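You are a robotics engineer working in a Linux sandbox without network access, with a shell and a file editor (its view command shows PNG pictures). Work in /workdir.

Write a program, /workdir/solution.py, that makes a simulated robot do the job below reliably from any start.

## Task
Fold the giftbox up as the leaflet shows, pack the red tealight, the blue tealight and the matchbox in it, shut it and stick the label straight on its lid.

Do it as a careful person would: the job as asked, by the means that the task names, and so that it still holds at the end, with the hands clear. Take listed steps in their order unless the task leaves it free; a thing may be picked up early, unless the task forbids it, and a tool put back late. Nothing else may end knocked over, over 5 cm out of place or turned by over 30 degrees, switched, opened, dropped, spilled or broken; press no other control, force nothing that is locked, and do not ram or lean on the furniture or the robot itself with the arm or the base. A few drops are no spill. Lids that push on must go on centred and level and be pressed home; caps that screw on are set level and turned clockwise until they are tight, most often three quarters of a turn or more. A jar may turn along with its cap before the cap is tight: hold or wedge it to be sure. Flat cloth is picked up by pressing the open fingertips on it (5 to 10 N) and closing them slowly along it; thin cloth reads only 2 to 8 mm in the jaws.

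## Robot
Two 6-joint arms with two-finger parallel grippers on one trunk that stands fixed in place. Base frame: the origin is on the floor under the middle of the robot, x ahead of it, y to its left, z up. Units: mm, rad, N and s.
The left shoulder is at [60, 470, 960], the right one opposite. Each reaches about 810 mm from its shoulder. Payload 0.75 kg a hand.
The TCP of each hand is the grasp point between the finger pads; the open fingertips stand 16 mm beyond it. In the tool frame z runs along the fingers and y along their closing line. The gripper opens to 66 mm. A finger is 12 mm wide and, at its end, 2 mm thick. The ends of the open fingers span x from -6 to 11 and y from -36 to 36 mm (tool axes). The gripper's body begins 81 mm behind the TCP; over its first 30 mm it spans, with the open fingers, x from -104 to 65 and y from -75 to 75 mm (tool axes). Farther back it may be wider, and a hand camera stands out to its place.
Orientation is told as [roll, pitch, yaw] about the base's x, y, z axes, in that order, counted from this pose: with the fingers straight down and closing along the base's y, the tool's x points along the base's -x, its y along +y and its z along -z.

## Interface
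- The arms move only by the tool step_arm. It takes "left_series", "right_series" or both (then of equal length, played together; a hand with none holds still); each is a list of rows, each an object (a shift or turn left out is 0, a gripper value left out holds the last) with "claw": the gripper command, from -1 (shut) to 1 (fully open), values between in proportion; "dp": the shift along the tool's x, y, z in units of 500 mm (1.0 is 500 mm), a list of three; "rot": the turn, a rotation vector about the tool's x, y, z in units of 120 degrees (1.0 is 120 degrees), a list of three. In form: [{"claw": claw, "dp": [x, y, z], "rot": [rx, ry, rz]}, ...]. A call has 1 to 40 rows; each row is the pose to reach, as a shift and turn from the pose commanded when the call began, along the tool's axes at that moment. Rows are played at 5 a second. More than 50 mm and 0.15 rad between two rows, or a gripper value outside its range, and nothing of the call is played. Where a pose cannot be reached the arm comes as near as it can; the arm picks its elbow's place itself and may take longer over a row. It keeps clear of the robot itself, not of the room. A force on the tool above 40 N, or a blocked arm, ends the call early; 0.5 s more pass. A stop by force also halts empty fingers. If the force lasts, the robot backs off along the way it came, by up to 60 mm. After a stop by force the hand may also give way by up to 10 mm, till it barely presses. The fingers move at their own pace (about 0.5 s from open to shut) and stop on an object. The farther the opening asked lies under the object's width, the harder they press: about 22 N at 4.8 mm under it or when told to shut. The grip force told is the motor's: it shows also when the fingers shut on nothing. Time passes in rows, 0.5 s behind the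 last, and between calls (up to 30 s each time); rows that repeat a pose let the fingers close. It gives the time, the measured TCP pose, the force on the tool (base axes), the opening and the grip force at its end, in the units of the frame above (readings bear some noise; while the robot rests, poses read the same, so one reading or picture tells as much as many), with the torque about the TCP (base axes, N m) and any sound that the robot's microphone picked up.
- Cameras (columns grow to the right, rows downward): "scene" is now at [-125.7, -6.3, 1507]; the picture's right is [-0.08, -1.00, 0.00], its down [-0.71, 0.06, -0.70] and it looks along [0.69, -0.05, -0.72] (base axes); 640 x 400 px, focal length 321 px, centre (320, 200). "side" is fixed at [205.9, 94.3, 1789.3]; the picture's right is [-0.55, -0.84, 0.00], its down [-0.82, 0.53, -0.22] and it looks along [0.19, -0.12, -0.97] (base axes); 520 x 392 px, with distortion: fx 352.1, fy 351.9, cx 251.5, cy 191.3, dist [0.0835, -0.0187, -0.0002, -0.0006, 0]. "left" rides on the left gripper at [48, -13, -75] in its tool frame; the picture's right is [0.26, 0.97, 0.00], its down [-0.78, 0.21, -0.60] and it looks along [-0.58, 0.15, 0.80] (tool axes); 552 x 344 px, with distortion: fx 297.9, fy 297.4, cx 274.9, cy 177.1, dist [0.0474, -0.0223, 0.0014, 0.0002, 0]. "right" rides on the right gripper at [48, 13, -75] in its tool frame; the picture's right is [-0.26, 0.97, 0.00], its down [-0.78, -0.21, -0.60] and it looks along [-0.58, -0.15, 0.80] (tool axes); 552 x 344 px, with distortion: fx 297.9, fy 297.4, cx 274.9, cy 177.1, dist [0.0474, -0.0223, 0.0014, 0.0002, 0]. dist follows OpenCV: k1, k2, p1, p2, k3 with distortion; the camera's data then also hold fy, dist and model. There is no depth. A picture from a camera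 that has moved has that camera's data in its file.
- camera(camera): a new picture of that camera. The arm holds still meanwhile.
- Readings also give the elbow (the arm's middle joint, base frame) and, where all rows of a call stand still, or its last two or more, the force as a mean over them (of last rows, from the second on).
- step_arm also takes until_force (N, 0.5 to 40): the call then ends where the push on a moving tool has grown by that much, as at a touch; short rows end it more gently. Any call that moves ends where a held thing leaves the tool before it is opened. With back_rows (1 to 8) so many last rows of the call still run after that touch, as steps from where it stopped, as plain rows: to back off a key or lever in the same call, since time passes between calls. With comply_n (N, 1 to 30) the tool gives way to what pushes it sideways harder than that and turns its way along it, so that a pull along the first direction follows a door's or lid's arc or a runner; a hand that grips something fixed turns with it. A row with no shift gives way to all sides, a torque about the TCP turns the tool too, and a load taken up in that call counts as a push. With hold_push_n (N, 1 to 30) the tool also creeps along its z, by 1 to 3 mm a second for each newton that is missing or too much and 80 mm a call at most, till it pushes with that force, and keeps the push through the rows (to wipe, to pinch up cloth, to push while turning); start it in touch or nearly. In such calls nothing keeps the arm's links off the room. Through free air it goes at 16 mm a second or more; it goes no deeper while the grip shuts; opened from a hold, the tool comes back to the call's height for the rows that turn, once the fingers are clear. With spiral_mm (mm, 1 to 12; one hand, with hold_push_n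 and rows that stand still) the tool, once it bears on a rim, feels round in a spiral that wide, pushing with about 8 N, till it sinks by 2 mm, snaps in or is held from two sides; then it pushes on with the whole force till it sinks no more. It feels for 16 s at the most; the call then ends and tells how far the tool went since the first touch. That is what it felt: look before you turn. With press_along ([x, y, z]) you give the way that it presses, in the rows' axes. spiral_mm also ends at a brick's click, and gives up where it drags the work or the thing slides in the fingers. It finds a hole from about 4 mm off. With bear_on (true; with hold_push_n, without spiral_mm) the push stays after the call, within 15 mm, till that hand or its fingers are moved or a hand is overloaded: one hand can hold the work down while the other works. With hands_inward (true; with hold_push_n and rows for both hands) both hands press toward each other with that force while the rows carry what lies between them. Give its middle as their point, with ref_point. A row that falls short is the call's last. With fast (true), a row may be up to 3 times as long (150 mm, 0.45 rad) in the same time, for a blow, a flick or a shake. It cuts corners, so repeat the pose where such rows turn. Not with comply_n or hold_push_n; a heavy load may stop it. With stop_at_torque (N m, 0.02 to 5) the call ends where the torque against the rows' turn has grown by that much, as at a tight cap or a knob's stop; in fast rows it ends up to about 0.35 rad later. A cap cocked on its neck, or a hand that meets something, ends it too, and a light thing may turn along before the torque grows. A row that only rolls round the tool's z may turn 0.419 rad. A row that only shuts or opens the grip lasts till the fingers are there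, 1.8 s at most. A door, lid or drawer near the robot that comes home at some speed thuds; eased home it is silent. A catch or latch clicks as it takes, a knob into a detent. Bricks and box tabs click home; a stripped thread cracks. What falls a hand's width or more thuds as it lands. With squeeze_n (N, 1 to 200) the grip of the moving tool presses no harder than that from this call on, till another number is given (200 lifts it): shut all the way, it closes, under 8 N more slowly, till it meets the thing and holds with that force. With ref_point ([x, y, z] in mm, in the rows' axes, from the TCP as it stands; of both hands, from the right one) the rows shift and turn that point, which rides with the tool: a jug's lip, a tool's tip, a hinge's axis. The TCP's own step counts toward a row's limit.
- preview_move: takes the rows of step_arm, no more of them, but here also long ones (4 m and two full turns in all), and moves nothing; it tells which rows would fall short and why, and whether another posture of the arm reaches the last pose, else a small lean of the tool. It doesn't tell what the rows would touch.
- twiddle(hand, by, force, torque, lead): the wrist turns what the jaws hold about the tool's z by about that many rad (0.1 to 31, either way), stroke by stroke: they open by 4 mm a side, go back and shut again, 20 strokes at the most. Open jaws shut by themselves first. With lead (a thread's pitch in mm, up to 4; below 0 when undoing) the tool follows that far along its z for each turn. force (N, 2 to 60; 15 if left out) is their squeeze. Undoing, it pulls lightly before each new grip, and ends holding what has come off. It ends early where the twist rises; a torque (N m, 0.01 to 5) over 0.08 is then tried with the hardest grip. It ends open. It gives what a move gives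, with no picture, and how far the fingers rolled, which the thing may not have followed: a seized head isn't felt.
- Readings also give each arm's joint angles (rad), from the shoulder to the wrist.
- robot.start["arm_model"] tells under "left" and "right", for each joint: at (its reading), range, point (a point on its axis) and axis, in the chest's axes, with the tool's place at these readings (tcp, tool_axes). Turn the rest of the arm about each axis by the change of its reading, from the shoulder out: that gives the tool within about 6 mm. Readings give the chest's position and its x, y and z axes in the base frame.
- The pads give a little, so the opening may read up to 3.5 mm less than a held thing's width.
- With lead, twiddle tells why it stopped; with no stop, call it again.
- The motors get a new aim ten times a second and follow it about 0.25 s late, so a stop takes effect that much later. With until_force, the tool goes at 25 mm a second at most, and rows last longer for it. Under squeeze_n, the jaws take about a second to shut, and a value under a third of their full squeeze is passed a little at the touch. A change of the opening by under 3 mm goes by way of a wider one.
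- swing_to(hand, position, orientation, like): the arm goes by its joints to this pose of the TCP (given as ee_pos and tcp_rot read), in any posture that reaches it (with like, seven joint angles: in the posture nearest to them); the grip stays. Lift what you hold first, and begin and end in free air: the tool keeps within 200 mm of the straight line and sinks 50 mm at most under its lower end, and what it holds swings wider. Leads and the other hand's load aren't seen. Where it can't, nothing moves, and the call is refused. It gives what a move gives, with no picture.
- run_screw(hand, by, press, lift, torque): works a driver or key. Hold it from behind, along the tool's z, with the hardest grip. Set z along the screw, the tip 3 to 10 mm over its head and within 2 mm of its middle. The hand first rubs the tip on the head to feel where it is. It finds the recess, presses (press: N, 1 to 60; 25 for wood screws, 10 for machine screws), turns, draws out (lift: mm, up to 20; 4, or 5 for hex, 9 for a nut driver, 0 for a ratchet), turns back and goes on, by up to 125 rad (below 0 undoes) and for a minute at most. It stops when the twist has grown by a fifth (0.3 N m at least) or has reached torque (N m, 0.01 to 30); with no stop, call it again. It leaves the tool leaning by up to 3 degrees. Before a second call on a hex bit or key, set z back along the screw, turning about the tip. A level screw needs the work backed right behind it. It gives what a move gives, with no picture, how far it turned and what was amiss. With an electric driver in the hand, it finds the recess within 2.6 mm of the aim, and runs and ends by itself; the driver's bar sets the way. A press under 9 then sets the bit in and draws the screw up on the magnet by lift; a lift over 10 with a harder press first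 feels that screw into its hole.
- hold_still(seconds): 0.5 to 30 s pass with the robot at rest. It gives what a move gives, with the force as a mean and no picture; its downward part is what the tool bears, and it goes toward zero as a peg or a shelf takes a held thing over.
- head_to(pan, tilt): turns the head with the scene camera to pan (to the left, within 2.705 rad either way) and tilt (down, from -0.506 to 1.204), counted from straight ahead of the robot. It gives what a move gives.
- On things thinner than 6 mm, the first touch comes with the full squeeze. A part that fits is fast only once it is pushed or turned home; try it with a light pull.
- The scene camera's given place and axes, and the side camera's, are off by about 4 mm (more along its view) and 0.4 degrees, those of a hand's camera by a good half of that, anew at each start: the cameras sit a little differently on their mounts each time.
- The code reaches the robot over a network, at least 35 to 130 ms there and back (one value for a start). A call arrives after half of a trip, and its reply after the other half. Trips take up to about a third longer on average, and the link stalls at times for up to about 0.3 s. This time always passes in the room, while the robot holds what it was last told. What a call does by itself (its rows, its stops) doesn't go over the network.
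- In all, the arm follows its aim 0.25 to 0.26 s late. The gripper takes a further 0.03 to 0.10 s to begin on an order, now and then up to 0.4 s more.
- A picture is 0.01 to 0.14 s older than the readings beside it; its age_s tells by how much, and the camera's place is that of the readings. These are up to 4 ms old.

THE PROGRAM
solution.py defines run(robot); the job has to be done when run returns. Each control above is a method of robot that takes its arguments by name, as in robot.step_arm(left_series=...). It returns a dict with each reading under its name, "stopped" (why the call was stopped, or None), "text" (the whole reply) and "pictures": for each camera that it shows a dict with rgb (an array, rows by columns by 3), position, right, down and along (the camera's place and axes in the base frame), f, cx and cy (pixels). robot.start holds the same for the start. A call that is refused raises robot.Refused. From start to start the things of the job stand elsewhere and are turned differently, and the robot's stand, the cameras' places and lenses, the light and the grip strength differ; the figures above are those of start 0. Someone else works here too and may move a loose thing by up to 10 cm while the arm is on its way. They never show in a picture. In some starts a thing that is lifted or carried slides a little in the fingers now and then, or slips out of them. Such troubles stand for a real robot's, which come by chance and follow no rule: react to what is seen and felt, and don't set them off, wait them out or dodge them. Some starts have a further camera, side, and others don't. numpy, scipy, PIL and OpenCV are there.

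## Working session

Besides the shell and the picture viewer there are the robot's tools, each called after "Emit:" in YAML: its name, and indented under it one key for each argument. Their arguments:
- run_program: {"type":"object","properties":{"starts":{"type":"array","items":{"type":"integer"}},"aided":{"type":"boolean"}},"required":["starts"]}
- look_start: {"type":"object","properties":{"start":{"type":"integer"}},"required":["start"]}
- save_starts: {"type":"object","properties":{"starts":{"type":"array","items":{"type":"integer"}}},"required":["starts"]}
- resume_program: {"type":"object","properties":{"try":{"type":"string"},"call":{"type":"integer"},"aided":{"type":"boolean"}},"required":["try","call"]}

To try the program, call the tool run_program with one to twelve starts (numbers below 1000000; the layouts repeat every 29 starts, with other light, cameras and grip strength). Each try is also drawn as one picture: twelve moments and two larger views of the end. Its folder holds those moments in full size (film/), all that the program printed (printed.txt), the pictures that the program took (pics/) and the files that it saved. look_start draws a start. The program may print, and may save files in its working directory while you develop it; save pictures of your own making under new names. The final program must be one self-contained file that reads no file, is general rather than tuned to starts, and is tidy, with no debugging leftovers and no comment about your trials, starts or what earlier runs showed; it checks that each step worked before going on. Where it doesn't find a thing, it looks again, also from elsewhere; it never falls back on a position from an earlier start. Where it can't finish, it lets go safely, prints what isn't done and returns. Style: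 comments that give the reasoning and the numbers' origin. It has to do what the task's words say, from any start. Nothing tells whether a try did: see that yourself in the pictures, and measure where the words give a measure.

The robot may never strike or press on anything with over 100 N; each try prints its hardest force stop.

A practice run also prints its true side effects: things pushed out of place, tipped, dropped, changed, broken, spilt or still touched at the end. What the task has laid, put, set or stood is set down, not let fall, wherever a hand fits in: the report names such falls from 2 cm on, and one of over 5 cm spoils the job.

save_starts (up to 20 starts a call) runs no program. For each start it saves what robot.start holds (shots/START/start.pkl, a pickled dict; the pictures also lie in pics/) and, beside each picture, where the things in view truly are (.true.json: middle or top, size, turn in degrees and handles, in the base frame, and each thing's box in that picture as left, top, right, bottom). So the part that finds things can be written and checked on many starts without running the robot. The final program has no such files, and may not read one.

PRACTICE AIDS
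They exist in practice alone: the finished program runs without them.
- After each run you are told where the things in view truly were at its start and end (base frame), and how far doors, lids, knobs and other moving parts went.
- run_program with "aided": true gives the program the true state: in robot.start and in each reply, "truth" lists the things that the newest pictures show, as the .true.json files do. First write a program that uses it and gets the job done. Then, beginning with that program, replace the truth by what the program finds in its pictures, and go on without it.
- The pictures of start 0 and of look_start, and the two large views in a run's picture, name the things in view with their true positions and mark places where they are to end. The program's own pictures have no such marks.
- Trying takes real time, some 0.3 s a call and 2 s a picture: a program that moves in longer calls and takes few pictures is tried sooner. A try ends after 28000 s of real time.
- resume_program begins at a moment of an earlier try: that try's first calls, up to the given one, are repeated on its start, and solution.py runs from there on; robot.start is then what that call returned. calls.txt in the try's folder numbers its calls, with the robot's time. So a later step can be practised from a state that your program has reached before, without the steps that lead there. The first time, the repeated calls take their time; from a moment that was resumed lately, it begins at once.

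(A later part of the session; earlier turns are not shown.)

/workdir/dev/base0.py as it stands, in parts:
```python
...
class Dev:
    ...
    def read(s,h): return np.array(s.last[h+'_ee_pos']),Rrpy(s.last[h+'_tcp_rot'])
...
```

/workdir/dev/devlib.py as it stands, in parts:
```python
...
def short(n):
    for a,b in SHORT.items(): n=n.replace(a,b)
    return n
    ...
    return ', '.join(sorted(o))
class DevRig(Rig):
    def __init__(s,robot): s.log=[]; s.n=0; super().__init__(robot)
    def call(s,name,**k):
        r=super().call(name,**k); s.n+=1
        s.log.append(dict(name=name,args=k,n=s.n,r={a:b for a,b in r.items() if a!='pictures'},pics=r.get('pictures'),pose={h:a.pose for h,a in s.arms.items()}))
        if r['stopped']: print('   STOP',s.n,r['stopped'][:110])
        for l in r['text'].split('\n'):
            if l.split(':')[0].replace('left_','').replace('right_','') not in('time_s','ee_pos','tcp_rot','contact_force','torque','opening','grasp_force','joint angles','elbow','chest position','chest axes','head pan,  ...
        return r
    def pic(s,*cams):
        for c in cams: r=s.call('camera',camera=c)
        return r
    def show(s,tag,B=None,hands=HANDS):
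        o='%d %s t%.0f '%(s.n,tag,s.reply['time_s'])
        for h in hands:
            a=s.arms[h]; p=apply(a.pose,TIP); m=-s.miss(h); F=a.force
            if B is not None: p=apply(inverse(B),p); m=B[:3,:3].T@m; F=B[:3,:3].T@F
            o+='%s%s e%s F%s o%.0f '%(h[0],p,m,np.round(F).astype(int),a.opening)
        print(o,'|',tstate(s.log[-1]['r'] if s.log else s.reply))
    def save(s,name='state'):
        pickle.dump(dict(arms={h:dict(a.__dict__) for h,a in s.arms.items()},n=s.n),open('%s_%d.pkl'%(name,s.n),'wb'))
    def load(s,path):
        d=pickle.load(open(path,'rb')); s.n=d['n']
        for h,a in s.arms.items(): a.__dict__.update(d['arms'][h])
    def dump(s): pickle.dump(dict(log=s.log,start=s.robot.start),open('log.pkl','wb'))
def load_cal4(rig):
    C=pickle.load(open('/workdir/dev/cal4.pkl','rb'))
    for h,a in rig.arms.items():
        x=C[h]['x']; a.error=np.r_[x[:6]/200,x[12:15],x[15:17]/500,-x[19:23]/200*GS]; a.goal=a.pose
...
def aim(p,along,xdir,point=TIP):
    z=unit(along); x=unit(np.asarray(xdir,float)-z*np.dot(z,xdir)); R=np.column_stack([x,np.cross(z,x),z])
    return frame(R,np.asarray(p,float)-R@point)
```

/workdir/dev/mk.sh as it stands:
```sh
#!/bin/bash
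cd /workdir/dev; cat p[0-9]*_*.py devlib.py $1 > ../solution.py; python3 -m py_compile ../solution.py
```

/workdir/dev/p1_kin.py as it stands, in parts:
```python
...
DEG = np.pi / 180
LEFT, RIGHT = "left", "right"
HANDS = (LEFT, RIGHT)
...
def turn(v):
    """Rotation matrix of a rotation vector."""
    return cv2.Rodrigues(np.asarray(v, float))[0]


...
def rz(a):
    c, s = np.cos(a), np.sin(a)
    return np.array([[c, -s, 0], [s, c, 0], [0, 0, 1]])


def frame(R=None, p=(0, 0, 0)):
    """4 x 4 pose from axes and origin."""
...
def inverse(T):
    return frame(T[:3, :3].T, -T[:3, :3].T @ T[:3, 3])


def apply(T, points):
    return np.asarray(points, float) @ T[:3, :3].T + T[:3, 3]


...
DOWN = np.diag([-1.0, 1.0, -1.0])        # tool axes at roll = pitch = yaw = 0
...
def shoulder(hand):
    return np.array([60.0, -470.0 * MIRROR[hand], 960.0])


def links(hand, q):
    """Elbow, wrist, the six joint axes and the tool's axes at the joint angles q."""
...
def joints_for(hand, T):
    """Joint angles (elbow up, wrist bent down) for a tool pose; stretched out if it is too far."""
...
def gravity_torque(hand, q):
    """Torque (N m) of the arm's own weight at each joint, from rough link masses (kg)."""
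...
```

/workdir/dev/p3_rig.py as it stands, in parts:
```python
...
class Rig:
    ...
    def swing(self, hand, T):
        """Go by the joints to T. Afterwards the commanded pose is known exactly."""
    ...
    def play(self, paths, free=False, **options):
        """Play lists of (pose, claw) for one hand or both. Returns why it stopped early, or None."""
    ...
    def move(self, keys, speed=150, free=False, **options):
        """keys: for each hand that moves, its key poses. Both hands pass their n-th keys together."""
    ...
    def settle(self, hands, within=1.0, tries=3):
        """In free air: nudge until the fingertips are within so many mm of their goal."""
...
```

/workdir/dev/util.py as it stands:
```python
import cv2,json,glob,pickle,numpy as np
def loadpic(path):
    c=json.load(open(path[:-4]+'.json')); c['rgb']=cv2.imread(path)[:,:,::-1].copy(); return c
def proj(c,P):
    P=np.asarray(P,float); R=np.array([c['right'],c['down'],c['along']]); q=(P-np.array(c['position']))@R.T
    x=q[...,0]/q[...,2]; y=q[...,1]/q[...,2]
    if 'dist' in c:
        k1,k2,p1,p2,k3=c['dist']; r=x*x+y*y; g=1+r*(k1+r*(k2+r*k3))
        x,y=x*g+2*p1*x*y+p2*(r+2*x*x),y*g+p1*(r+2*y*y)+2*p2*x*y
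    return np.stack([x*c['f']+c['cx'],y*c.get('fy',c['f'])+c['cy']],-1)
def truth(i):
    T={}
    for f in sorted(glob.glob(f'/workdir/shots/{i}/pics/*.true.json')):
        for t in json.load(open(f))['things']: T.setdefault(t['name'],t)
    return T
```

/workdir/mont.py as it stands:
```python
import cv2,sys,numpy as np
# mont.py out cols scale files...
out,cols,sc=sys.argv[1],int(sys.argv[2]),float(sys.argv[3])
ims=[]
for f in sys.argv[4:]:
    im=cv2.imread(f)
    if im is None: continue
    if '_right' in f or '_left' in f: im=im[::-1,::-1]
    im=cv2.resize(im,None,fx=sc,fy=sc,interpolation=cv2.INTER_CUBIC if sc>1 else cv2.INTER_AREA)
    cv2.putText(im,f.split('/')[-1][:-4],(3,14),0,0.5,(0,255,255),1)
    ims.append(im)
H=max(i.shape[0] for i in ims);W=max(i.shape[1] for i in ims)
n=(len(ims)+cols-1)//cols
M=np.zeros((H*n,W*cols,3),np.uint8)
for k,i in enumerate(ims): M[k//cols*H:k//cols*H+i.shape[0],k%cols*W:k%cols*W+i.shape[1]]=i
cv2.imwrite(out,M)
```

Emit:
resume_program:
  try: "013_start4"
  call: 20
  aided: true

```text
start 4: the program ran to its end; ended at 69 s after 21 calls; force stops 0; side effects: giftbox is still touched; giftbox left side is still touched; picture: runs/014_start4/film.png
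truly, at the start (base frame, mm): giftbox middle [339.0, -50.0, 749.0], turned -90.0 degrees; red tealight middle [524.0, 319.0, 759.0], turned 113.0 degrees; giftbox inside top [343.0, -50.0, 750.0], turned -90.0 degrees; blue tealight middle [434.0, 207.0, 759.0], turned -144.0 degrees; matchbox middle [553.0, 144.0, 756.0], turned -83.0 degrees; label middle [393.0, -355.0, 823.0], turned -90.0 degrees; giftbox right outer wall middle [339.0, -189.0, 749.0], turned to 0.0 degrees (shut 90.0, open 0.0); giftbox right front ear middle [271.0, -183.0, 749.0], turned to -0.0 degrees (shut 90.0, open 0.0); giftbox right wall top middle [339.0, -215.0, 749.0], turned to -0.0 degrees (shut 90.0, open 0.0); giftbox right back ear middle [407.0, -183.0, 749.0], turned to 0.0 degrees (shut 90.0, open 0.0); giftbox right inner wall middle [339.0, -240.0, 749.0], turned to -0.0 degrees (shut 90.0, open 0.0); giftbox front wall middle [270.0, -50.0, 749.0], turned to 0.0 degrees (shut 90.0, open 0.0); giftbox left inner wall middle [339.0, 140.0, 749.0], turned to -0.0 degrees (shut 90.0, open 0.0); giftbox left wall top middle [339.0, 115.0, 749.0], turned to -0.0 degrees (shut 90.0, open 0.0); giftbox left outer wall middle [339.0, 89.0, 749.0], turned to 0.0 degrees (shut 90.0, open 0.0); giftbox left front ear middle [271.0, 83.0, 749.0], turned to -0.0 degrees (shut 90.0, open 0.0)
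truly, at the end (base frame, mm): giftbox middle [340.0, -49.0, 749.0], turned -90.0 degrees; red tealight middle [524.0, 319.0, 759.0], turned 113.0 degrees; giftbox inside top [344.0, -49.0, 750.0], turned -90.0 degrees; blue tealight middle [434.0, 207.0, 759.0], turned -144.0 degrees; matchbox middle [553.0, 144.0, 756.0], turned -83.0 degrees; label middle [393.0, -355.0, 823.0], turned -90.0 degrees; giftbox left inner wall middle [341.0, 77.0, 823.0], turned to 0.9 degrees (shut 90.0, open 0.0); giftbox left wall top middle [341.0, 74.0, 798.0], turned to -0.8 degrees (shut 90.0, open 0.0); giftbox left outer wall middle [341.0, 70.0, 772.0], turned to 82.1 degrees (shut 90.0, open 0.0); green project board middle [404.0, -50.0, 744.0], turned -90.0 degrees; giftbox back wall middle [410.0, -49.0, 749.0], turned to 0.0 degrees (shut 90.0, open 0.0); giftbox front wall middle [271.0, -49.0, 749.0], turned to 0.0 degrees (shut 90.0, open 0.0); giftbox left front ear middle [273.0, 84.0, 749.0], turned to 0.0 degrees (shut 90.0, open 0.0); giftbox left back ear middle [409.0, 84.0, 749.0], turned to 0.0 degrees (shut 90.0, open 0.0); giftbox right outer wall middle [340.0, -188.0, 749.0], turned to 0.0 degrees (shut 90.0, open 0.0); giftbox right back ear middle [408.0, -182.0, 749.0], turned to 0.0 degrees (shut 90.0, open 0.0)
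truly, parts that move: giftbox right outer wall turns from 90 (shut) to 0 (open) degrees: 0 at the start, 0 to 0 on the way, 0 at the end; giftbox right front ear turns from 90 (shut) to 0 (open) degrees: -0 at the start, -0 to -0 on the way, 0 at the end; giftbox right wall top turns from 90 (shut) to 0 (open) degrees: -0 at the start, -0 to -0 on the way, -0 at the end; giftbox right back ear turns from 90 (shut) to 0 (open) degrees: 0 at the start, 0 to 0 on the way, 0 at the end; giftbox right inner wall turns from 90 (shut) to 0 (open) degrees: -0 at the start, -0 to -0 on the way, -0 at the end; giftbox front wall turns from 90 (shut) to 0 (open) degrees: 0 at the start, 0 to 0 on the way, 0 at the end; giftbox left inner wall turns from 90 (shut) to 0 (open) degrees: -0 at the start, -0 to 7.4 on the way, 0.9 at the end; giftbox left wall top turns from 90 (shut) to 0 (open) degrees: -0 at the start, -0.8 to 8.3 on the way, -0.8 at the end
22 max 45 t23 l[-145.9   -9.4   75.8] e[-0.5  0.6  1.3] F[ 0  0 -3] o66  | Lin 7.3, Lout 40, Lwall top 8.0, box [340 -49 749] -90 t0
23   back 7 t24 l[-168.9  -10.5   27. ] e[-0.1 -0.5 -0.2] F[1 1 2] o66  | Lin 1.4, Lout 16, Lwall top 1.4, box [340 -49 749] -90 t0
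24 max 60 t26 l[-129.    -8.7   88.1] e[-0.6  1.3  0.6] F[-4 -3  0] o66  | Lin 5.9, Lout 55, Lwall top 6.8, box [340 -49 749] -90 t0
25   back 22 t28 l[-163.1  -10.9   48. ] e[ 0.1 -0.9  0.1] F[1 0 2] o66  | Lin 1.9, Lout 27, Lwall top 2.0, box [340 -49 749] -90 t0
26 max 75 t30 l[-110.    -9.4   96.6] e[-1.3  0.6  0.8] F[-5 -3  1] o66  | Lin 4.3, Lout 71, Lwall top 5.2, box [340 -49 749] -90 t0
27   back 37 t32 l[-152.5  -10.1   66.6] e[-0.  -0.1  0.2] F[1 0 2] o66  | Lin 2.2, Lout 38, Lwall top 2.3, box [340 -49 749] -90 t0
28 max 90 t34 l[-88.2  -8.7  99.3] e[-0.7  1.3  0.8] F[-5 -2  1] o66  | Lin 3.5, Lout 88, Lwall top 4.3, box [340 -49 749] -90 t0
29   back 52 t35 l[-137.   -10.4   82.2] e[ 0.3 -0.4  0.7] F[ 4  3 -2] o66  | Lin 2.3, Lout 52, Lwall top 2.4, box [340 -49 749] -90 t0
30 max t37 l[-88.6  -9.5  98.9] e[-1.2  0.5  0.4] F[-4 -3  1] o66  | Lin 2.8, Lout 88, Lwall top 3.4, box [340 -49 749] -90 t0
31 held t47 l[-87.   -9.5  99.3] e[0.4 0.5 0.8] F[-4 -2  1] o66  | Lin 2.8, Lout 89, Lwall top 3.5, box [340 -49 749] -90 t0
32 back t50 l[-166.3  -10.6   37.4] e[ 0.3 -0.6 -0.3] F[2 0 2] o66  | Lin 1.4, Lout 50, Lwall top 1.4, box [340 -49 749] -90 t0
33 free t60 l[-167.7  -10.8   35.6] e[-1.1 -0.8 -2.1] F[0 0 2] o66  | Lin 1.4, Lout 50, Lwall top 1.4, box [340 -49 749] -90 t0
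34 low t63 l[-92.1 -10.2  62.4] e[ 0.6 -0.2  1.6] F[-1  1  2] o66  | Lin 1.3, Lout 88, Lwall top -0.8, box [340 -49 749] -90 t0
35 max 105 t64 l[-81.4  -8.1  60.4] e[-1.2  1.9  0.3] F[-4 -3  2] o66  | Lin 1.2, Lout 103, Lwall top -0.8, box [340 -49 749] -90 t0
36   back t65 l[-115.8   -9.2   51.5] e[0.2 0.8 0.4] F[ 4  4 -3] o66  | Lin 1.1, Lout 53, Lwall top -0.8, box [340 -49 749] -90 t0
37 max 120 t66 l[-70.4  -7.1  56.8] e[-0.5  2.9  0.5] F[-4 -2  1] o66  | Lin 1.0, Lout 120, Lwall top -0.8, box [340 -49 749] -90 t0
38   back t67 l[-107.1   -9.1   57.1] e[-0.4  0.9  0.1] F[ 4  3 -2] o66  | Lin 1.0, Lout 66, Lwall top -0.8, box [340 -49 749] -90 t0
39 max 135 t68 l[-62.4  -8.1  50.8] e[-1.6  1.9  0.6] F[-6 -2  2] o66  | Lin 1.0, Lout 134, Lwall top -0.8, box [340 -49 749] -90 t0
40   back t69 l[-96.1  -9.2  60.4] e[0.2 0.8 0.1] F[ 3  2 -2] o66  | Lin 0.9, Lout 82, Lwall top -0.8, box [340 -49 749] -90 t0
```

```bash
cd /workdir
cd dev; cat >> devlib.py <<'E'
def ang(g,name):
    for t in g.log[-1]['r'].get('truth',[]):
        if short(t['name'])==name: return t['now']
    return float('nan')
def boxframe(g,old=None):
    for t in (g.log[-1]['r'] if g.log else g.reply).get('truth',[]):
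        if t['name']=='giftbox': return frame(rz(t['yaw']*DEG),(*t['centre'][:2],748))
    return old
E
cat > e9.py <<'E'
def run(robot):
    g=DevRig(robot); load_cal4(g); B=frame(rz(-90*DEG),(339,-50,748))
    OUT=np.array([4.5,33,16.])
    def P(x,y,z,roll=12): return B@aim((x,y,z),(np.sin(roll*DEG),0,-np.cos(roll*DEG)),(0,-1,0),OUT)
    def H(z): return B@aim((20,0,z),(-.5,0.1,-1),(0,-1,0))
    g.swing(LEFT,P(-165,66,80)); g.swing(RIGHT,H(80))
    g.move({RIGHT:[(H(12),-1)]},free=True); g.settle([RIGHT]); g.move({RIGHT:[H(-2)]},speed=30)
    for name,x,y,L,push,roll in(('Lb ear',-155.5,66,42,4,12),('Lf ear',-155.5,-66,42,7,12),('Lwing',-147,149,39.5,5,4)):
        g.move({LEFT:[P(x-8,y,50,roll),P(x-8,y,10,roll)]},free=True); g.settle([LEFT])
        g.move({LEFT:[P(x-8,y,0,roll)]},speed=30); g.show('down',B,[LEFT])
        g.move({LEFT:[P(x+push,y,0,roll)]},speed=20); g.show('push',B,[LEFT])
        o=''
        for z in (3,5,7,9,12,15,18,21,24):
            g.move({LEFT:[P(x+push+L-np.sqrt(L*L-(z-2)**2),y,z,roll)]},speed=20)
            p=apply(inverse(B)@g.arms[LEFT].pose,OUT); o+=' (%.1f %.1f %.1f)'%(p[0]-x,p[2],ang(g,name))
        print(name,o); g.show('up',B,[LEFT])
        g.move({LEFT:[P(x-10,y,24,roll),P(x-10,y,50,roll)]},speed=60); g.show('off',B,[LEFT])
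    g.save(); g.dump()
E
./mk.sh e9.py; python3 - <<'E'
import pickle
exec(open('/workdir/dev/devlib.py').read().split('class DevRig')[0].replace('np.set','#'))
import json,glob
s=set()
for f in glob.glob('/workdir/shots/4/pics/*.true.json'):
    for t in json.load(open(f))['things']: s.add(short(t['name']))
print(s)
E
```

```text
{'Lin', 'label', 'Rwall top', 'blue tealight', 'Rbear', 'Rin', 'giftbox', 'Rfear', 'f', 'inside', 'Rout', 'Lfear', 'matchbox', 'Lout', 'Lwall top', 'red tealight'}
```

```bash
cd /workdir/dev; sed -i "s/'Lb ear'/'Lbear'/; s/'Lf ear'/'Lfear'/" e9.py; ./mk.sh e9.py
```

```text
(no output)
```

Emit:
run_program:
  starts: [4]
  aided: true

```text
start 4: the program ran to its end; ended at 56 s after 54 calls; force stops 0; side effects: giftbox is still touched; picture: runs/015_start4/film.png
truly, at the start (base frame, mm): giftbox middle [339.0, -50.0, 749.0], turned -90.0 degrees; red tealight middle [524.0, 319.0, 759.0], turned 113.0 degrees; giftbox inside top [343.0, -50.0, 750.0], turned -90.0 degrees; blue tealight middle [434.0, 207.0, 759.0], turned -144.0 degrees; matchbox middle [553.0, 144.0, 756.0], turned -83.0 degrees; label middle [393.0, -355.0, 823.0], turned -90.0 degrees; giftbox right outer wall middle [339.0, -189.0, 749.0], turned to 0.0 degrees (shut 90.0, open 0.0); giftbox right front ear middle [271.0, -183.0, 749.0], turned to -0.0 degrees (shut 90.0, open 0.0); giftbox right wall top middle [339.0, -215.0, 749.0], turned to -0.0 degrees (shut 90.0, open 0.0); giftbox right back ear middle [407.0, -183.0, 749.0], turned to 0.0 degrees (shut 90.0, open 0.0); giftbox right inner wall middle [339.0, -240.0, 749.0], turned to -0.0 degrees (shut 90.0, open 0.0); giftbox front wall middle [270.0, -50.0, 749.0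], turned to 0.0 degrees (shut 90.0, open 0.0); giftbox left inner wall middle [339.0, 140.0, 749.0], turned to -0.0 degrees (shut 90.0, open 0.0); giftbox left wall top middle [339.0, 115.0, 749.0], turned to -0.0 degrees (shut 90.0, open 0.0); giftbox left outer wall middle [339.0, 89.0, 749.0], turned to 0.0 degrees (shut 90.0, open 0.0); giftbox left front ear middle [271.0, 83.0, 749.0], turned to -0.0 degrees (shut 90.0, open 0.0)
truly, at the end (base frame, mm): giftbox middle [340.0, -49.0, 749.0], turned -90.0 degrees; red tealight middle [524.0, 319.0, 759.0], turned 113.0 degrees; giftbox inside top [344.0, -49.0, 750.0], turned -90.0 degrees; blue tealight middle [434.0, 207.0, 759.0], turned -144.0 degrees; matchbox middle [553.0, 144.0, 756.0], turned -83.0 degrees; label middle [393.0, -355.0, 823.0], turned -90.0 degrees; giftbox left lid wing middle [480.0, 75.0, 749.0], turned to 0.6 degrees (shut 90.0, open 0.0); green project board middle [404.0, -50.0, 744.0], turned -90.0 degrees; giftbox back wall middle [409.0, -49.0, 749.0], turned to 0.0 degrees (shut 90.0, open 0.0); giftbox front wall middle [271.0, -49.0, 749.0], turned to 0.0 degrees (shut 90.0, open 0.0); giftbox left back ear middle [408.0, 83.0, 749.0], turned to 0.9 degrees (shut 90.0, open 0.0); giftbox right outer wall middle [340.0, -189.0, 749.0], turned to 0.0 degrees (shut 90.0, open 0.0); giftbox right back ear middle [407.0, -182.0, 749.0], turned to 0.0 degrees (shut 90.0, open 0.0); giftbox right front ear middle [272.0, -182.0, 749.0], turned to 0.0 degrees (shut 90.0, open 0.0); giftbox lid middle [478.0, -49.0, 749.0], turned to -0.0 degrees (shut 90.0, open 0.0); giftbox right wall top middle [340.0, -215.0, 749.0], turned to -0.0 degrees (shut 90.0, open 0.0)
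truly, parts that move: giftbox right outer wall turns from 90 (shut) to 0 (open) degrees: 0 at the start, 0 to 0 on the way, 0 at the end; giftbox right front ear turns from 90 (shut) to 0 (open) degrees: -0 at the start, -0 to -0 on the way, 0 at the end; giftbox right wall top turns from 90 (shut) to 0 (open) degrees: -0 at the start, -0 to -0 on the way, -0 at the end; giftbox right back ear turns from 90 (shut) to 0 (open) degrees: 0 at the start, 0 to 0 on the way, 0 at the end; giftbox right inner wall turns from 90 (shut) to 0 (open) degrees: -0 at the start, -0 to -0 on the way, -0 at the end; giftbox front wall turns from 90 (shut) to 0 (open) degrees: 0 at the start, 0 to 0 on the way, 0 at the end; giftbox left inner wall turns from 90 (shut) to 0 (open) degrees: -0 at the start, -0 to -0 on the way, -0 at the end; giftbox left wall top turns from 90 (shut) to 0 (open) degrees: -0 at the start, -0 to -0 on the way, -0 at the end
12 down t14 l[-129.5   67.8    9.1] e[1.7 1.8 2.2] F[-1 -2  2] o66  | box [339 -50 749] -90 t0
13 push t15 l[-123.5   68.9    7.2] e[-4.3  2.9  0.3] F[-6 -4  2] o66  | box [339 -50 749] -90 t0
Lbear  (-0.7 1.6 0.2) (-0.2 2.4 1.4) (4.4 6.5 0.9) (4.8 8.2 0.9) (4.8 12.0 0.9) (5.5 14.2 0.9) (6.4 17.3 0.9) (8.1 20.2 0.9) (8.8 23.0 0.9)
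22 up t22 l[-114.4   66.3   30. ] e[-1.4  0.3 -0.9] F[ 0  0 -3] o66  | Lbear 0.9, box [339 -50 749] -90 t0
23 off t24 l[-134.6   67.2   56.8] e[-1.3  1.2 -0.1] F[ 1  0 -2] o66  | Lbear 0.9, box [339 -50 749] -90 t0
28 down t30 l[-131.8  -66.8    8. ] e[-0.6 -0.8  1.1] F[0 0 6] o66  | Lbear 0.9, box [339 -50 749] -90 t0
29 push t31 l[-123.1  -62.     7.4] e[-6.9  4.   0.6] F[-9 -2  6] o66  | Lbear 0.9, box [339 -50 749] -90 t0
Lfear  (-0.0 1.4 0.4) (0.3 1.8 0.8) (0.3 3.7 3.3) (0.4 6.2 6.5) (8.7 12.0 0.2) (8.8 15.4 0.2) (10.0 18.0 0.2) (10.7 20.8 0.2) (12.9 23.7 0.2)
38 up t38 l[-110.3  -64.9   30.5] e[-0.3  1.1 -0.3] F[ 0  1 -3] o66  | box [339 -49 749] -90 t0
39 off t40 l[-132.9  -66.3   57.4] e[ 0.3 -0.3  0.5] F[ 0  0 -3] o66  | box [340 -49 749] -90 t0
43 down t45 l[-122.   149.9    2.1] e[ 0.1  0.9 -0.2] F[-7 -5  2] o66  | Lbear 0.9, box [340 -49 749] -90 t0
44 push t47 l[-113.2  151.3    1.7] e[-4.1  2.3 -0.6] F[-10  -7   2] o66  | Lbear 0.9, box [340 -49 749] -90 t0
Lwing  (1.0 -0.8 0.5) (1.0 0.4 1.2) (0.5 0.0 0.7) (6.7 7.6 0.6) (4.4 6.7 0.6) (4.7 6.9 0.6) (7.5 12.3 0.6) (9.1 14.0 0.6) (11.0 16.1 0.6)
53 up t54 l[-103.1  148.8   18.3] e[-0.7 -0.2 -8. ] F[ 3  5 -1] o66  | Lbear 0.9, Lwing 0.6, box [340 -49 749] -90 t0
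54 off t56 l[-124.7  147.8   46.3] e[-0.7 -1.2 -6. ] F[ 1  2 -3] o66  | Lbear 0.9, Lwing 0.6, box [340 -49 749] -90 t0
```

```bash
cd /workdir/dev; cat > e10.py <<'E'
def run(robot):
    g=DevRig(robot); load_cal4(g); B=frame(rz(-90*DEG),(339,-50,748))
    for hand,other,s,trials in((LEFT,RIGHT,-1,(('Lbear',66,7,12,0),('Lfear',-66,7,5,-1))),(RIGHT,LEFT,1,(('Rfear',-66,7,22,-2),('Rbear',66,10,8,-2)))):
        OUT=np.array([4.5,-33*s,16.])
        def P(x,y,z,roll=12): return B@aim((s*x,y,z),(-s*np.sin(roll*DEG),0,-np.cos(roll*DEG)),(0,-1,0),OUT)
        def H(z): return B@aim((-20*s,0,z),(.5*s,0.1,-1),(0,-1,0))
        g.swing(hand,P(165,0,120)); g.swing(other,H(80))
        g.move({other:[(H(12),-1)]},free=True); g.settle([other]); g.move({other:[H(-3)]},speed=30)
        for name,y,push,roll,dz in trials:
            x=155.5; L=42
            g.move({hand:[(P(x+8,y,60,roll),1),P(x+8,y,10,roll)]},free=True); g.settle([hand])
            g.move({hand:[P(x+8,y,dz,roll)]},speed=30)
            g.move({hand:[P(x-push,y,dz,roll)]},speed=20); g.show('push',B,[hand])
            g.play({hand:[(P(x-push-L+np.sqrt(L*L-(z-2)**2),y,z,roll),1) for z in (10,20,28)]}); g.show('up',B,[hand])
            g.move({hand:[P(x+10,y,28,roll),P(x+10,y,60,roll)]},speed=80); g.show('off',B,[hand])
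        g.move({other:[H(120)]})
    g.save(); g.dump()
E
./mk.sh e10.py
```

```text
(no output)
```

Emit:
run_program:
  starts: [4]
  aided: true

```text
start 4: the program ran to its end; ended at 51 s after 41 calls; force stops 0; side effects: none; picture: runs/016_start4/film.png
truly, at the start (base frame, mm): giftbox middle [339.0, -50.0, 749.0], turned -90.0 degrees; red tealight middle [524.0, 319.0, 759.0], turned 113.0 degrees; giftbox inside top [343.0, -50.0, 750.0], turned -90.0 degrees; blue tealight middle [434.0, 207.0, 759.0], turned -144.0 degrees; matchbox middle [553.0, 144.0, 756.0], turned -83.0 degrees; label middle [393.0, -355.0, 823.0], turned -90.0 degrees; giftbox right outer wall middle [339.0, -189.0, 749.0], turned to 0.0 degrees (shut 90.0, open 0.0); giftbox right front ear middle [271.0, -183.0, 749.0], turned to -0.0 degrees (shut 90.0, open 0.0); giftbox right wall top middle [339.0, -215.0, 749.0], turned to -0.0 degrees (shut 90.0, open 0.0); giftbox right back ear middle [407.0, -183.0, 749.0], turned to 0.0 degrees (shut 90.0, open 0.0); giftbox right inner wall middle [339.0, -240.0, 749.0], turned to -0.0 degrees (shut 90.0, open 0.0); giftbox front wall middle [270.0, -50.0, 749.0], turned to 0.0 degrees (shut 90.0, open 0.0); giftbox left inner wall middle [339.0, 140.0, 749.0], turned to -0.0 degrees (shut 90.0, open 0.0); giftbox left wall top middle [339.0, 115.0, 749.0], turned to -0.0 degrees (shut 90.0, open 0.0); giftbox left outer wall middle [339.0, 89.0, 749.0], turned to 0.0 degrees (shut 90.0, open 0.0); giftbox left front ear middle [271.0, 83.0, 749.0], turned to -0.0 degrees (shut 90.0, open 0.0)
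truly, at the end (base frame, mm): giftbox middle [340.0, -45.0, 749.0], turned -91.0 degrees; red tealight middle [524.0, 319.0, 759.0], turned 113.0 degrees; giftbox inside top [344.0, -45.0, 750.0], turned -91.0 degrees; blue tealight middle [434.0, 207.0, 759.0], turned -144.0 degrees; matchbox middle [553.0, 144.0, 756.0], turned -83.0 degrees; label middle [393.0, -355.0, 823.0], turned -90.0 degrees; giftbox right back ear middle [406.0, -179.0, 749.0], turned to 0.8 degrees (shut 90.0, open 0.0); giftbox right lid wing middle [478.0, -172.0, 749.0], turned to 0.0 degrees (shut 90.0, open 0.0); giftbox right outer wall middle [338.0, -185.0, 749.0], turned to 0.0 degrees (shut 90.0, open 0.0); giftbox right wall top middle [338.0, -211.0, 749.0], turned to -0.0 degrees (shut 90.0, open 0.0); giftbox right inner wall middle [337.0, -236.0, 749.0], turned to -0.0 degrees (shut 90.0, open 0.0); giftbox back wall middle [410.0, -46.0, 749.0], turned to 0.0 degrees (shut 90.0, open 0.0); giftbox front wall middle [271.0, -44.0, 749.0], turned to 0.1 degrees (shut 90.0, open 0.0); green project board middle [404.0, -50.0, 744.0], turned -90.0 degrees; giftbox right front ear middle [270.0, -177.0, 749.0], turned to 1.0 degrees (shut 90.0, open 0.0); giftbox lid middle [478.0, -47.0, 749.0], turned to -0.0 degrees (shut 90.0, open 0.0)
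truly, parts that move: giftbox right outer wall turns from 90 (shut) to 0 (open) degrees: 0 at the start, 0 to 0.1 on the way, 0 at the end; giftbox right front ear turns from 90 (shut) to 0 (open) degrees: -0 at the start, -0 to 1 on the way, 1 at the end; giftbox right wall top turns from 90 (shut) to 0 (open) degrees: -0 at the start, -0 to -0 on the way, -0 at the end; giftbox right back ear turns from 90 (shut) to 0 (open) degrees: 0 at the start, 0 to 0.8 on the way, 0.8 at the end; giftbox right inner wall turns from 90 (shut) to 0 (open) degrees: -0 at the start, -0 to -0 on the way, -0 at the end; giftbox front wall turns from 90 (shut) to 0 (open) degrees: 0 at the start, 0 to 0.1 on the way, 0.1 at the end; giftbox left inner wall turns from 90 (shut) to 0 (open) degrees: -0 at the start, -0 to -0 on the way, -0 at the end; giftbox left wall top turns from 90 (shut) to 0 (open) degrees: -0 at the start, -0 to -0 on the way, -0 at the end
12 push t15 l[-123.8   72.     6.9] e[-7.6  6.   0. ] F[-9 -4  5] o66  | box [339 -50 749] -90 t0
13 up t16 l[-108.    66.    31.8] e[-0.8 -0.  -3.1] F[ 1  0 -3] o66  | Lbear 1.0, box [339 -50 749] -90 t0
14 off t17 l[-134.3   66.7   65. ] e[-1.1  0.7 -1.9] F[ 0  1 -3] o66  | Lbear 1.0, box [339 -50 749] -90 t0
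20 push t24 l[-122.6  -62.5    2.7] e[-7.   3.5  0.8] F[-11  -4   7] o66  | Lbear 1.0, box [339 -49 749] -90 t0
21 up t26 l[-105.9  -64.2   31.8] e[0.7 1.8 0.9] F[ 0  1 -3] o66  | box [339 -49 749] -90 t0
22 off t27 l[-132.   -64.5   62.8] e[ 0.6  1.5 -0. ] F[ 0  0 -3] o66  | box [339 -49 749] -90 t0
33 push t40 r[121.  -56.8  15.2] e[3.1 9.2 4.8] F[12 -2 16] o66  | Lbear 1.0, box [340 -47 749] -91 t0
34 up t41 r[107.  -64.6  41.6] e[-1.9  1.4  1.2] F[ 0  0 -4] o66  | Lbear 1.0, Rfear 1.0, box [340 -47 749] -91 t0
35 off t43 r[133.8 -64.3  74.3] e[-1.1  1.7  1.9] F[ 0  0 -4] o66  | Lbear 1.0, Rfear 1.0, box [340 -47 749] -91 t0
38 push t47 r[119.5  73.8   6.4] e[6.7 7.8 3.8] F[ 8 -3  8] o66  | Lbear 1.0, box [340 -45 749] -91 t0
39 up t48 r[102.5  65.5  32.9] e[-1.3 -0.5  0.3] F[-1  0 -2] o66  | Lbear 1.0, Rbear 0.8, box [340 -45 749] -91 t0
40 off t50 r[132.1  65.9  64.7] e[-0.7 -0.1  0.1] F[ 0  0 -4] o66  | Lbear 1.0, Rbear 0.8, box [340 -45 749] -91 t0
```

```bash
cd /workdir/dev; python3 - <<'E'
from util import *
for i in range(29):
    T=truth(i); b=T['giftbox']; c=np.array(b['centre'][:2]); a=np.radians(b['yaw']); R=np.array([[np.cos(a),-np.sin(a)],[np.sin(a),np.cos(a)]])
    f=lambda n:tuple(int(v) for v in np.round((np.array(T[n]['centre'][:2])-c)@R)) if n in T else None
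    print(i,c.astype(int),int(b['yaw']),'board',f('green project board'),'lab',f('label'),'r',f('red tealight'),'b',f('blue tealight'),'m',f('matchbox'))
E
cd ..; python3 mont.py pics/a.png 3 1 shots/{14,0,1,16,3,7}/pics/000_side.png
```

```text
0 [510 -13] 98 board (21, 54) lab (-280, 107) r (290, -108) b (278, 189) m (389, 5)
1 [323  53] -96 board None lab (370, 112) r (-306, 6) b (-221, 124) m (-268, 206)
2 [333 -27] -90 board (0, 65) lab (305, 53) r (-315, 67) b (-257, 214) m (-225, 87)
3 [334 -14] -90 board (0, 65) lab (305, 53) r (-308, 99) b (-316, 185) m (-223, 102)
4 [339 -50] -90 board None lab (305, 54) r (-369, 185) b (-257, 95) m (-194, 214)
5 [437  17] -91 board None lab (305, 55) r (-381, 188) b (-209, 189) m (-358, -15)
6 [289   0] -90 board (0, 65) lab (305, 54) r (-352, 85) b (-350, 229) m (-219, 188)
7 [ 289 -100] -90 board (0, 65) lab (305, 54) r (-375, 181) b (-213, 206) m (-213, 118)
8 [ 389 -100] -90 board (0, 65) lab (305, 54) r (-287, -92) b (-364, 218) m (-230, 102)
9 [339 -50] -90 board (0, 65) lab (305, 54) r (-335, 94) b (-246, 175) m (-368, 23)
10 [339 -50] -90 board None lab (305, 54) r (-368, 141) b (-315, 243) m (-350, -8)
11 [335 -98] -90 board (-1, 65) lab (305, 56) r (-309, -24) b (-306, 91) m (-380, -30)
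12 [390  16] -90 board (-1, 65) lab (304, 54) r (-298, -104) b (-211, 208) m (-378, 59)
13 [386 -19] -90 board None lab (305, 55) r (-344, -65) b (-315, 199) m (-328, 82)
14 [287  65] -105 board (45, 82) lab (343, 150) r (-328, 170) b (-313, 80) m (-272, 1)
15 [385 -52] -90 board None lab (304, 56) r (-362, -9) b (-328, 204) m (-287, 72)
16 [320 -92] -102 board (-59, 73) lab (242, 126) r (-412, -46) b (-450, 123) m (-264, 133)
17 [386 -76] -90 board (-1, 65) lab (304, 56) r (-345, 9) b (-215, -96) m (-206, 96)
18 [389 -50] -90 board None lab (305, 54) r (-273, 256) b (-304, 45) m (-219, 78)
19 [387 -24] -90 board (0, 65) lab (305, 55) r (-343, -19) b (-306, 197) m (-258, -44)
20 [389   0] -90 board None lab (305, 54) r (-319, -12) b (-211, 215) m (-383, 166)
21 [334  14] -90 board (0, 65) lab (305, 54) r (-381, 57) b (-311, 239) m (-263, -9)
22 [385 -64] -90 board None lab (305, 53) r (-348, 72) b (-350, 205) m (-319, -55)
23 [386 -73] -89 board (0, 65) lab (306, 54) r (-197, 170) b (-383, 41) m (-280, 211)
24 [392 -21] -90 board None lab (267, 95) r (-410, 175) b (-283, 171) m (-268, -42)
25 [ 332 -121] -90 board (0, 65) lab (305, 54) r (-331, 216) b (-296, -35) m (-205, 212)
26 [382  11] -89 board (0, 65) lab (305, 54) r (-356, 139) b (-253, 152) m (-342, -37)
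27 [368 -37] -90 board None lab (318, 75) r (-335, -24) b (-232, 154) m (-333, 98)
28 [289   0] -90 board (0, 65) lab (305, 54) r (-377, 166) b (-277, 250) m (-208, 99)
```

View /workdir/pics/a.png

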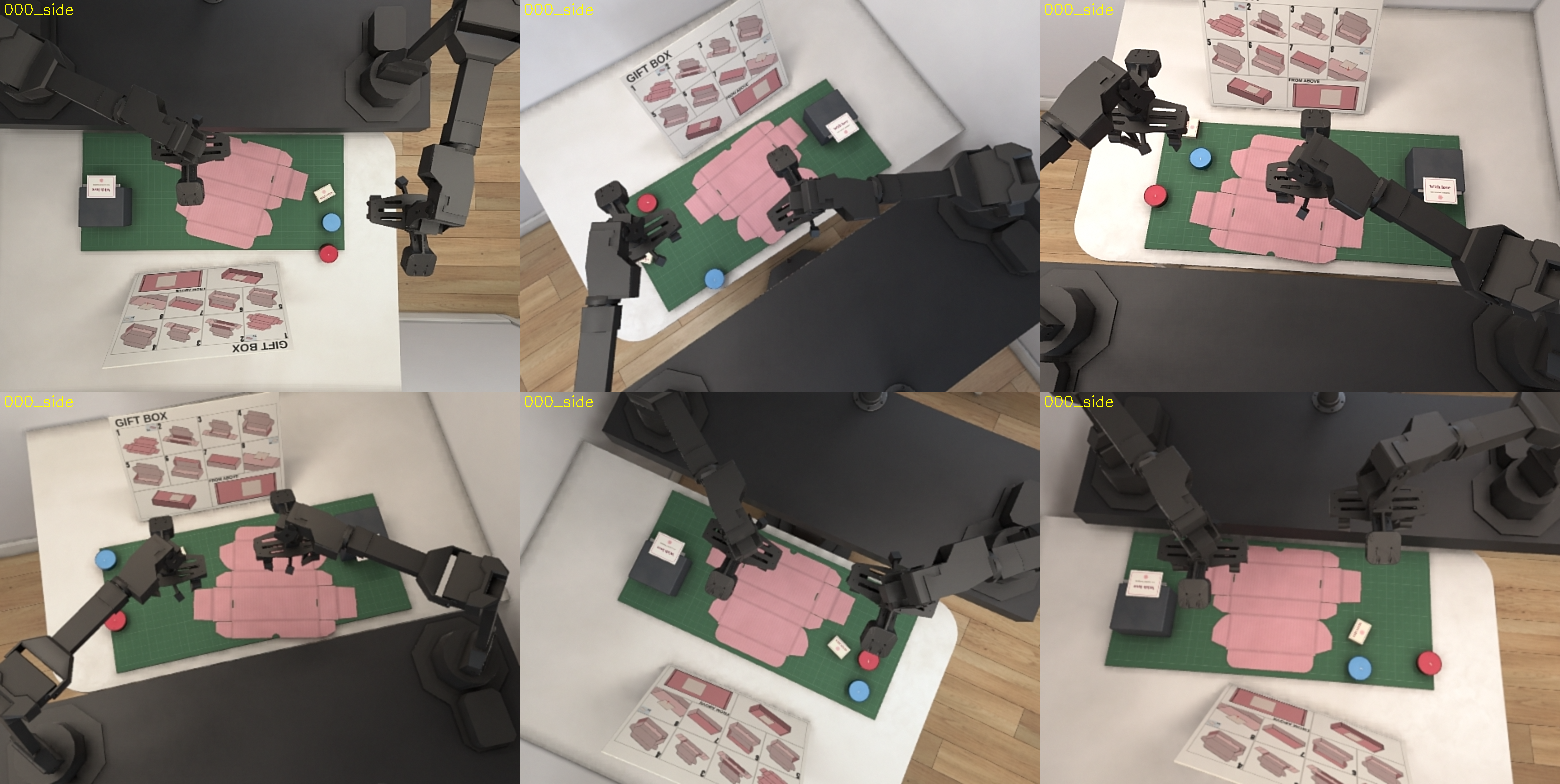

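```bash
cd /workdir/dev; cat > e11.py <<'E'
def run(robot):
    g=DevRig(robot); g.load('/workdir/runs/016_start4/state_41.pkl'); B=frame(rz(-90.7*DEG),(340,-45,748))
    for hand,other,s,trials in((RIGHT,LEFT,1,(('Rfear',-66,7,22,-1),('Rbear',66,7,15,-1))),(LEFT,RIGHT,-1,(('Lbear',66,7,28,-1),))):
        OUT=np.array([4.5,-33*s,16.])
        def P(x,y,z,roll=12): return B@aim((s*x,y,z),(-s*np.sin(roll*DEG),0,-np.cos(roll*DEG)),(0,-1,0),OUT)
        def H(z): return B@aim((-20*s,0,z),(.5*s,0.1,-1),(0,-1,0))
        g.swing(hand,P(165,0,120)); g.swing(other,H(80))
        g.move({other:[(H(12),-1)]},free=True); g.settle([other]); g.move({other:[H(-3)]},speed=30)
        for name,y,push,roll,dz in trials:
            x=155.5; L=42
            g.move({hand:[(P(x+8,y,60,roll),1),P(x+8,y,10,roll)]},free=True); g.settle([hand])
            g.move({hand:[P(x+8,y,dz,roll)]},speed=30)
            g.move({hand:[P(x-push,y,dz,roll)]},speed=20); g.show('push',B,[hand])
            o=''
            for z in (4,7,10,15,20,25):
                g.move({hand:[P(x-push-L+np.sqrt(L*L-(z-2)**2),y,z,roll)]},speed=30)
                p=apply(inverse(B)@g.arms[hand].pose,OUT); o+=' (%.1f %.1f %.1f)'%(x-s*p[0],p[2],ang(g,name))
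            print(name,o)
            g.move({hand:[P(x+10,y,28,roll),P(x+10,y,60,roll)]},speed=80); g.show('off',B,[hand])
        g.move({other:[H(120)]})
    g.save(); g.dump()
E
./mk.sh e11.py
```

```text
(no output)
```

Emit:
resume_program:
  try: "016_start4"
  call: 41
  aided: true

```text
start 4: the program ran to its end; ended at 96 s after 42 calls; force stops 0; side effects: none; picture: runs/017_start4/film.png
truly, at the start (base frame, mm): giftbox middle [339.0, -50.0, 749.0], turned -90.0 degrees; red tealight middle [524.0, 319.0, 759.0], turned 113.0 degrees; giftbox inside top [343.0, -50.0, 750.0], turned -90.0 degrees; blue tealight middle [434.0, 207.0, 759.0], turned -144.0 degrees; matchbox middle [553.0, 144.0, 756.0], turned -83.0 degrees; label middle [393.0, -355.0, 823.0], turned -90.0 degrees; giftbox right outer wall middle [339.0, -189.0, 749.0], turned to 0.0 degrees (shut 90.0, open 0.0); giftbox right front ear middle [271.0, -183.0, 749.0], turned to -0.0 degrees (shut 90.0, open 0.0); giftbox right wall top middle [339.0, -215.0, 749.0], turned to -0.0 degrees (shut 90.0, open 0.0); giftbox right back ear middle [407.0, -183.0, 749.0], turned to 0.0 degrees (shut 90.0, open 0.0); giftbox right inner wall middle [339.0, -240.0, 749.0], turned to -0.0 degrees (shut 90.0, open 0.0); giftbox front wall middle [270.0, -50.0, 749.0], turned to 0.0 degrees (shut 90.0, open 0.0); giftbox left inner wall middle [339.0, 140.0, 749.0], turned to -0.0 degrees (shut 90.0, open 0.0); giftbox left wall top middle [339.0, 115.0, 749.0], turned to -0.0 degrees (shut 90.0, open 0.0); giftbox left outer wall middle [339.0, 89.0, 749.0], turned to 0.0 degrees (shut 90.0, open 0.0); giftbox left front ear middle [271.0, 83.0, 749.0], turned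 to -0.0 degrees (shut 90.0, open 0.0)
truly, at the end (base frame, mm): giftbox middle [341.0, -43.0, 749.0], turned -92.0 degrees; red tealight middle [524.0, 319.0, 759.0], turned 113.0 degrees; giftbox inside top [345.0, -43.0, 750.0], turned -92.0 degrees; blue tealight middle [434.0, 207.0, 759.0], turned -144.0 degrees; matchbox middle [553.0, 144.0, 756.0], turned -83.0 degrees; label middle [393.0, -355.0, 823.0], turned -90.0 degrees; giftbox left back ear middle [413.0, 88.0, 749.0], turned to 1.2 degrees (shut 90.0, open 0.0); giftbox left outer wall middle [346.0, 97.0, 749.0], turned to 0.0 degrees (shut 90.0, open 0.0); giftbox left wall top middle [347.0, 123.0, 749.0], turned to -0.0 degrees (shut 90.0, open 0.0); giftbox left lid wing middle [485.0, 77.0, 749.0], turned to 0.0 degrees (shut 90.0, open 0.0); giftbox left inner wall middle [348.0, 148.0, 749.0], turned to -0.0 degrees (shut 90.0, open 0.0); giftbox back wall middle [411.0, -45.0, 749.0], turned to 0.0 degrees (shut 90.0, open 0.0); green project board middle [404.0, -50.0, 744.0], turned -90.0 degrees; giftbox front wall middle [272.0, -40.0, 749.0], turned to 0.2 degrees (shut 90.0, open 0.0); giftbox left front ear middle [278.0, 93.0, 749.0], turned to 0.1 degrees (shut 90.0, open 0.0); giftbox right outer wall middle [336.0, -182.0, 749.0], turned to 0.2 degrees (shut 90.0, open 0.0)
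truly, parts that move: giftbox right outer wall turns from 90 (shut) to 0 (open) degrees: 0 at the start, 0 to 0.3 on the way, 0.2 at the end; giftbox right front ear turns from 90 (shut) to 0 (open) degrees: -0 at the start, -0 to 4.2 on the way, 0.6 at the end; giftbox right wall top turns from 90 (shut) to 0 (open) degrees: -0 at the start, -0 to -0 on the way, -0 at the end; giftbox right back ear turns from 90 (shut) to 0 (open) degrees: 0 at the start, 0 to 1 on the way, 0.8 at the end; giftbox right inner wall turns from 90 (shut) to 0 (open) degrees: -0 at the start, -0 to -0 on the way, -0 at the end; giftbox front wall turns from 90 (shut) to 0 (open) degrees: 0 at the start, 0 to 0.2 on the way, 0.2 at the end; giftbox left inner wall turns from 90 (shut) to 0 (open) degrees: -0 at the start, -0 to -0 on the way, -0 at the end; giftbox left wall top turns from 90 (shut) to 0 (open) degrees: -0 at the start, -0 to -0 on the way, -0 at the end
48 push t60 r[121.8 -57.   15.2] e[3.9 9.  3.9] F[12 -2 16] o66  | Lbear 1.0, Rbear 0.8, box [340 -43 749] -92 t0
Rfear  (3.6 3.2 0.9) (4.1 5.8 4.2) (9.3 11.1 0.6) (10.8 16.2 0.6) (12.7 21.0 0.6) (15.1 26.0 0.6)
55 off t66 r[133.3 -63.8  73.6] e[-1.6  2.2  1.3] F[ 0  0 -2] o66  | Lbear 1.0, Rfear 0.6, box [340 -43 749] -92 t0
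58 push t70 r[122.9  72.5  10.4] e[6.2 6.5 2.9] F[ 8 -3  7] o66  | Lbear 1.0, box [341 -43 749] -92 t0
Rbear  (0.7 3.1 1.0) (6.8 7.8 0.8) (8.6 10.6 0.8) (10.1 15.7 0.8) (11.9 20.9 0.8) (14.9 25.7 0.8)
65 off t76 r[133.6  66.8  69.1] e[-0.   0.8  0.6] F[ 0 -1 -3] o66  | Lbear 1.0, Rbear 0.8, box [341 -43 749] -92 t0
75 push t88 l[-127.    76.2   16.9] e[-7.7 10.2  2.4] F[-10  -4   8] o66  | Lbear 0.4, Rbear 0.8, box [341 -43 749] -92 t0
Lbear  (-0.7 2.1 1.1) (8.1 6.5 1.2) (9.6 11.7 1.2) (8.6 14.5 1.2) (10.5 19.4 1.2) (13.6 24.5 1.2)
82 off t94 l[-134.3   67.8   76.1] e[2.  1.8 0.6] F[ 0  1 -3] o66  | Lbear 1.2, Rbear 0.8, box [341 -43 749] -92 t0
```

```bash
cd /workdir/dev; cat > idk.py <<'E'
exec(open('p1_kin.py').read()); import pickle
np.set_printoptions(linewidth=200,suppress=True,precision=3)
D={h:[] for h in HANDS}
for run in('012','013','015','016'):
    L=pickle.load(open(f'/workdir/runs/{run}_start4/log.pkl','rb'))['log']; cmd={}
    for e in L:
        a=e['args']; r=e['r']
        if e['name']=='swing_to': cmd[a['hand']]=frame(Rotation.from_euler('xyz',a['orientation']).as_matrix()@DOWN,a['position'])
        for h in HANDS:
            if h+'_series' in a:
                w=a[h+'_series'][-1]; cmd[h]=cmd[h]@frame(turn(np.array(w['rot'])*120*DEG),np.array(w['dp'])*500)
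            if h in cmd and e['name']=='step_arm' and h+'_series' in a:
                T=frame(Rotation.from_euler('xyz',r[h+'_tcp_rot']).as_matrix()@DOWN,r[h+'_ee_pos']); q=joints_for(h,T); qc=joints_for(h,cmd[h])
                el,wr,ax,R=links(h,q); piv=np.array([shoulder(h),shoulder(h),el,wr,wr,wr])
                F=np.array(r[h+'_contact_force']); M=np.array(r[h+'_torque'])
                tau=np.cross(ax,T[:3,3]-piv)@F/1000+ax@M
                if abs(q[2]-0.04)>.05 and abs(qc-q).max()<.1: D[h].append((qc-q,tau,gravity_torque(h,q)))
for h in HANDS:
    e,t,g=[np.array(v) for v in zip(*D[h])]; print(h,len(e))
    for j in range(6):
        A=np.c_[-t[:,j],-g[:,j],np.ones(len(e))]; x=np.linalg.lstsq(A,e[:,j]/DEG,rcond=None)[0]
        print(j+1,'deg/Nm %.3f grav %.3f c %.2f'%tuple(x),'res %.3f'%np.std(A@x-e[:,j]/DEG),'tau range %.2f %.2f'%(t[:,j].min(),t[:,j].max()))
E
python3 idk.py
```

```text
left 96
1 deg/Nm 0.621 grav 0.000 c 0.13 res 0.250 tau range -1.91 0.47
2 deg/Nm 0.478 grav 0.048 c -0.73 res 0.568 tau range -2.88 2.53
3 deg/Nm 0.247 grav 0.598 c 1.09 res 0.289 tau range -2.21 3.50
4 deg/Nm 0.498 grav -0.591 c 0.01 res 0.252 tau range -0.69 0.22
5 deg/Nm 0.144 grav 0.537 c 0.01 res 0.311 tau range -2.22 2.45
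6 deg/Nm 4.435 grav -7.849 c 0.01 res 0.316 tau range -0.11 0.10
right 32
1 deg/Nm 0.482 grav 0.000 c 0.04 res 0.283 tau range -2.10 0.66
2 deg/Nm 0.382 grav 0.206 c 0.28 res 0.329 tau range -5.37 1.76
3 deg/Nm 0.327 grav 0.562 c 0.98 res 0.165 tau range -1.44 1.47
4 deg/Nm -0.071 grav -2.631 c 0.39 res 0.515 tau range -0.78 0.16
5 deg/Nm 0.240 grav 0.304 c -0.04 res 0.248 tau range -0.96 1.67
6 deg/Nm 0.822 grav 9.698 c 0.07 res 0.555 tau range -0.07 0.17
```

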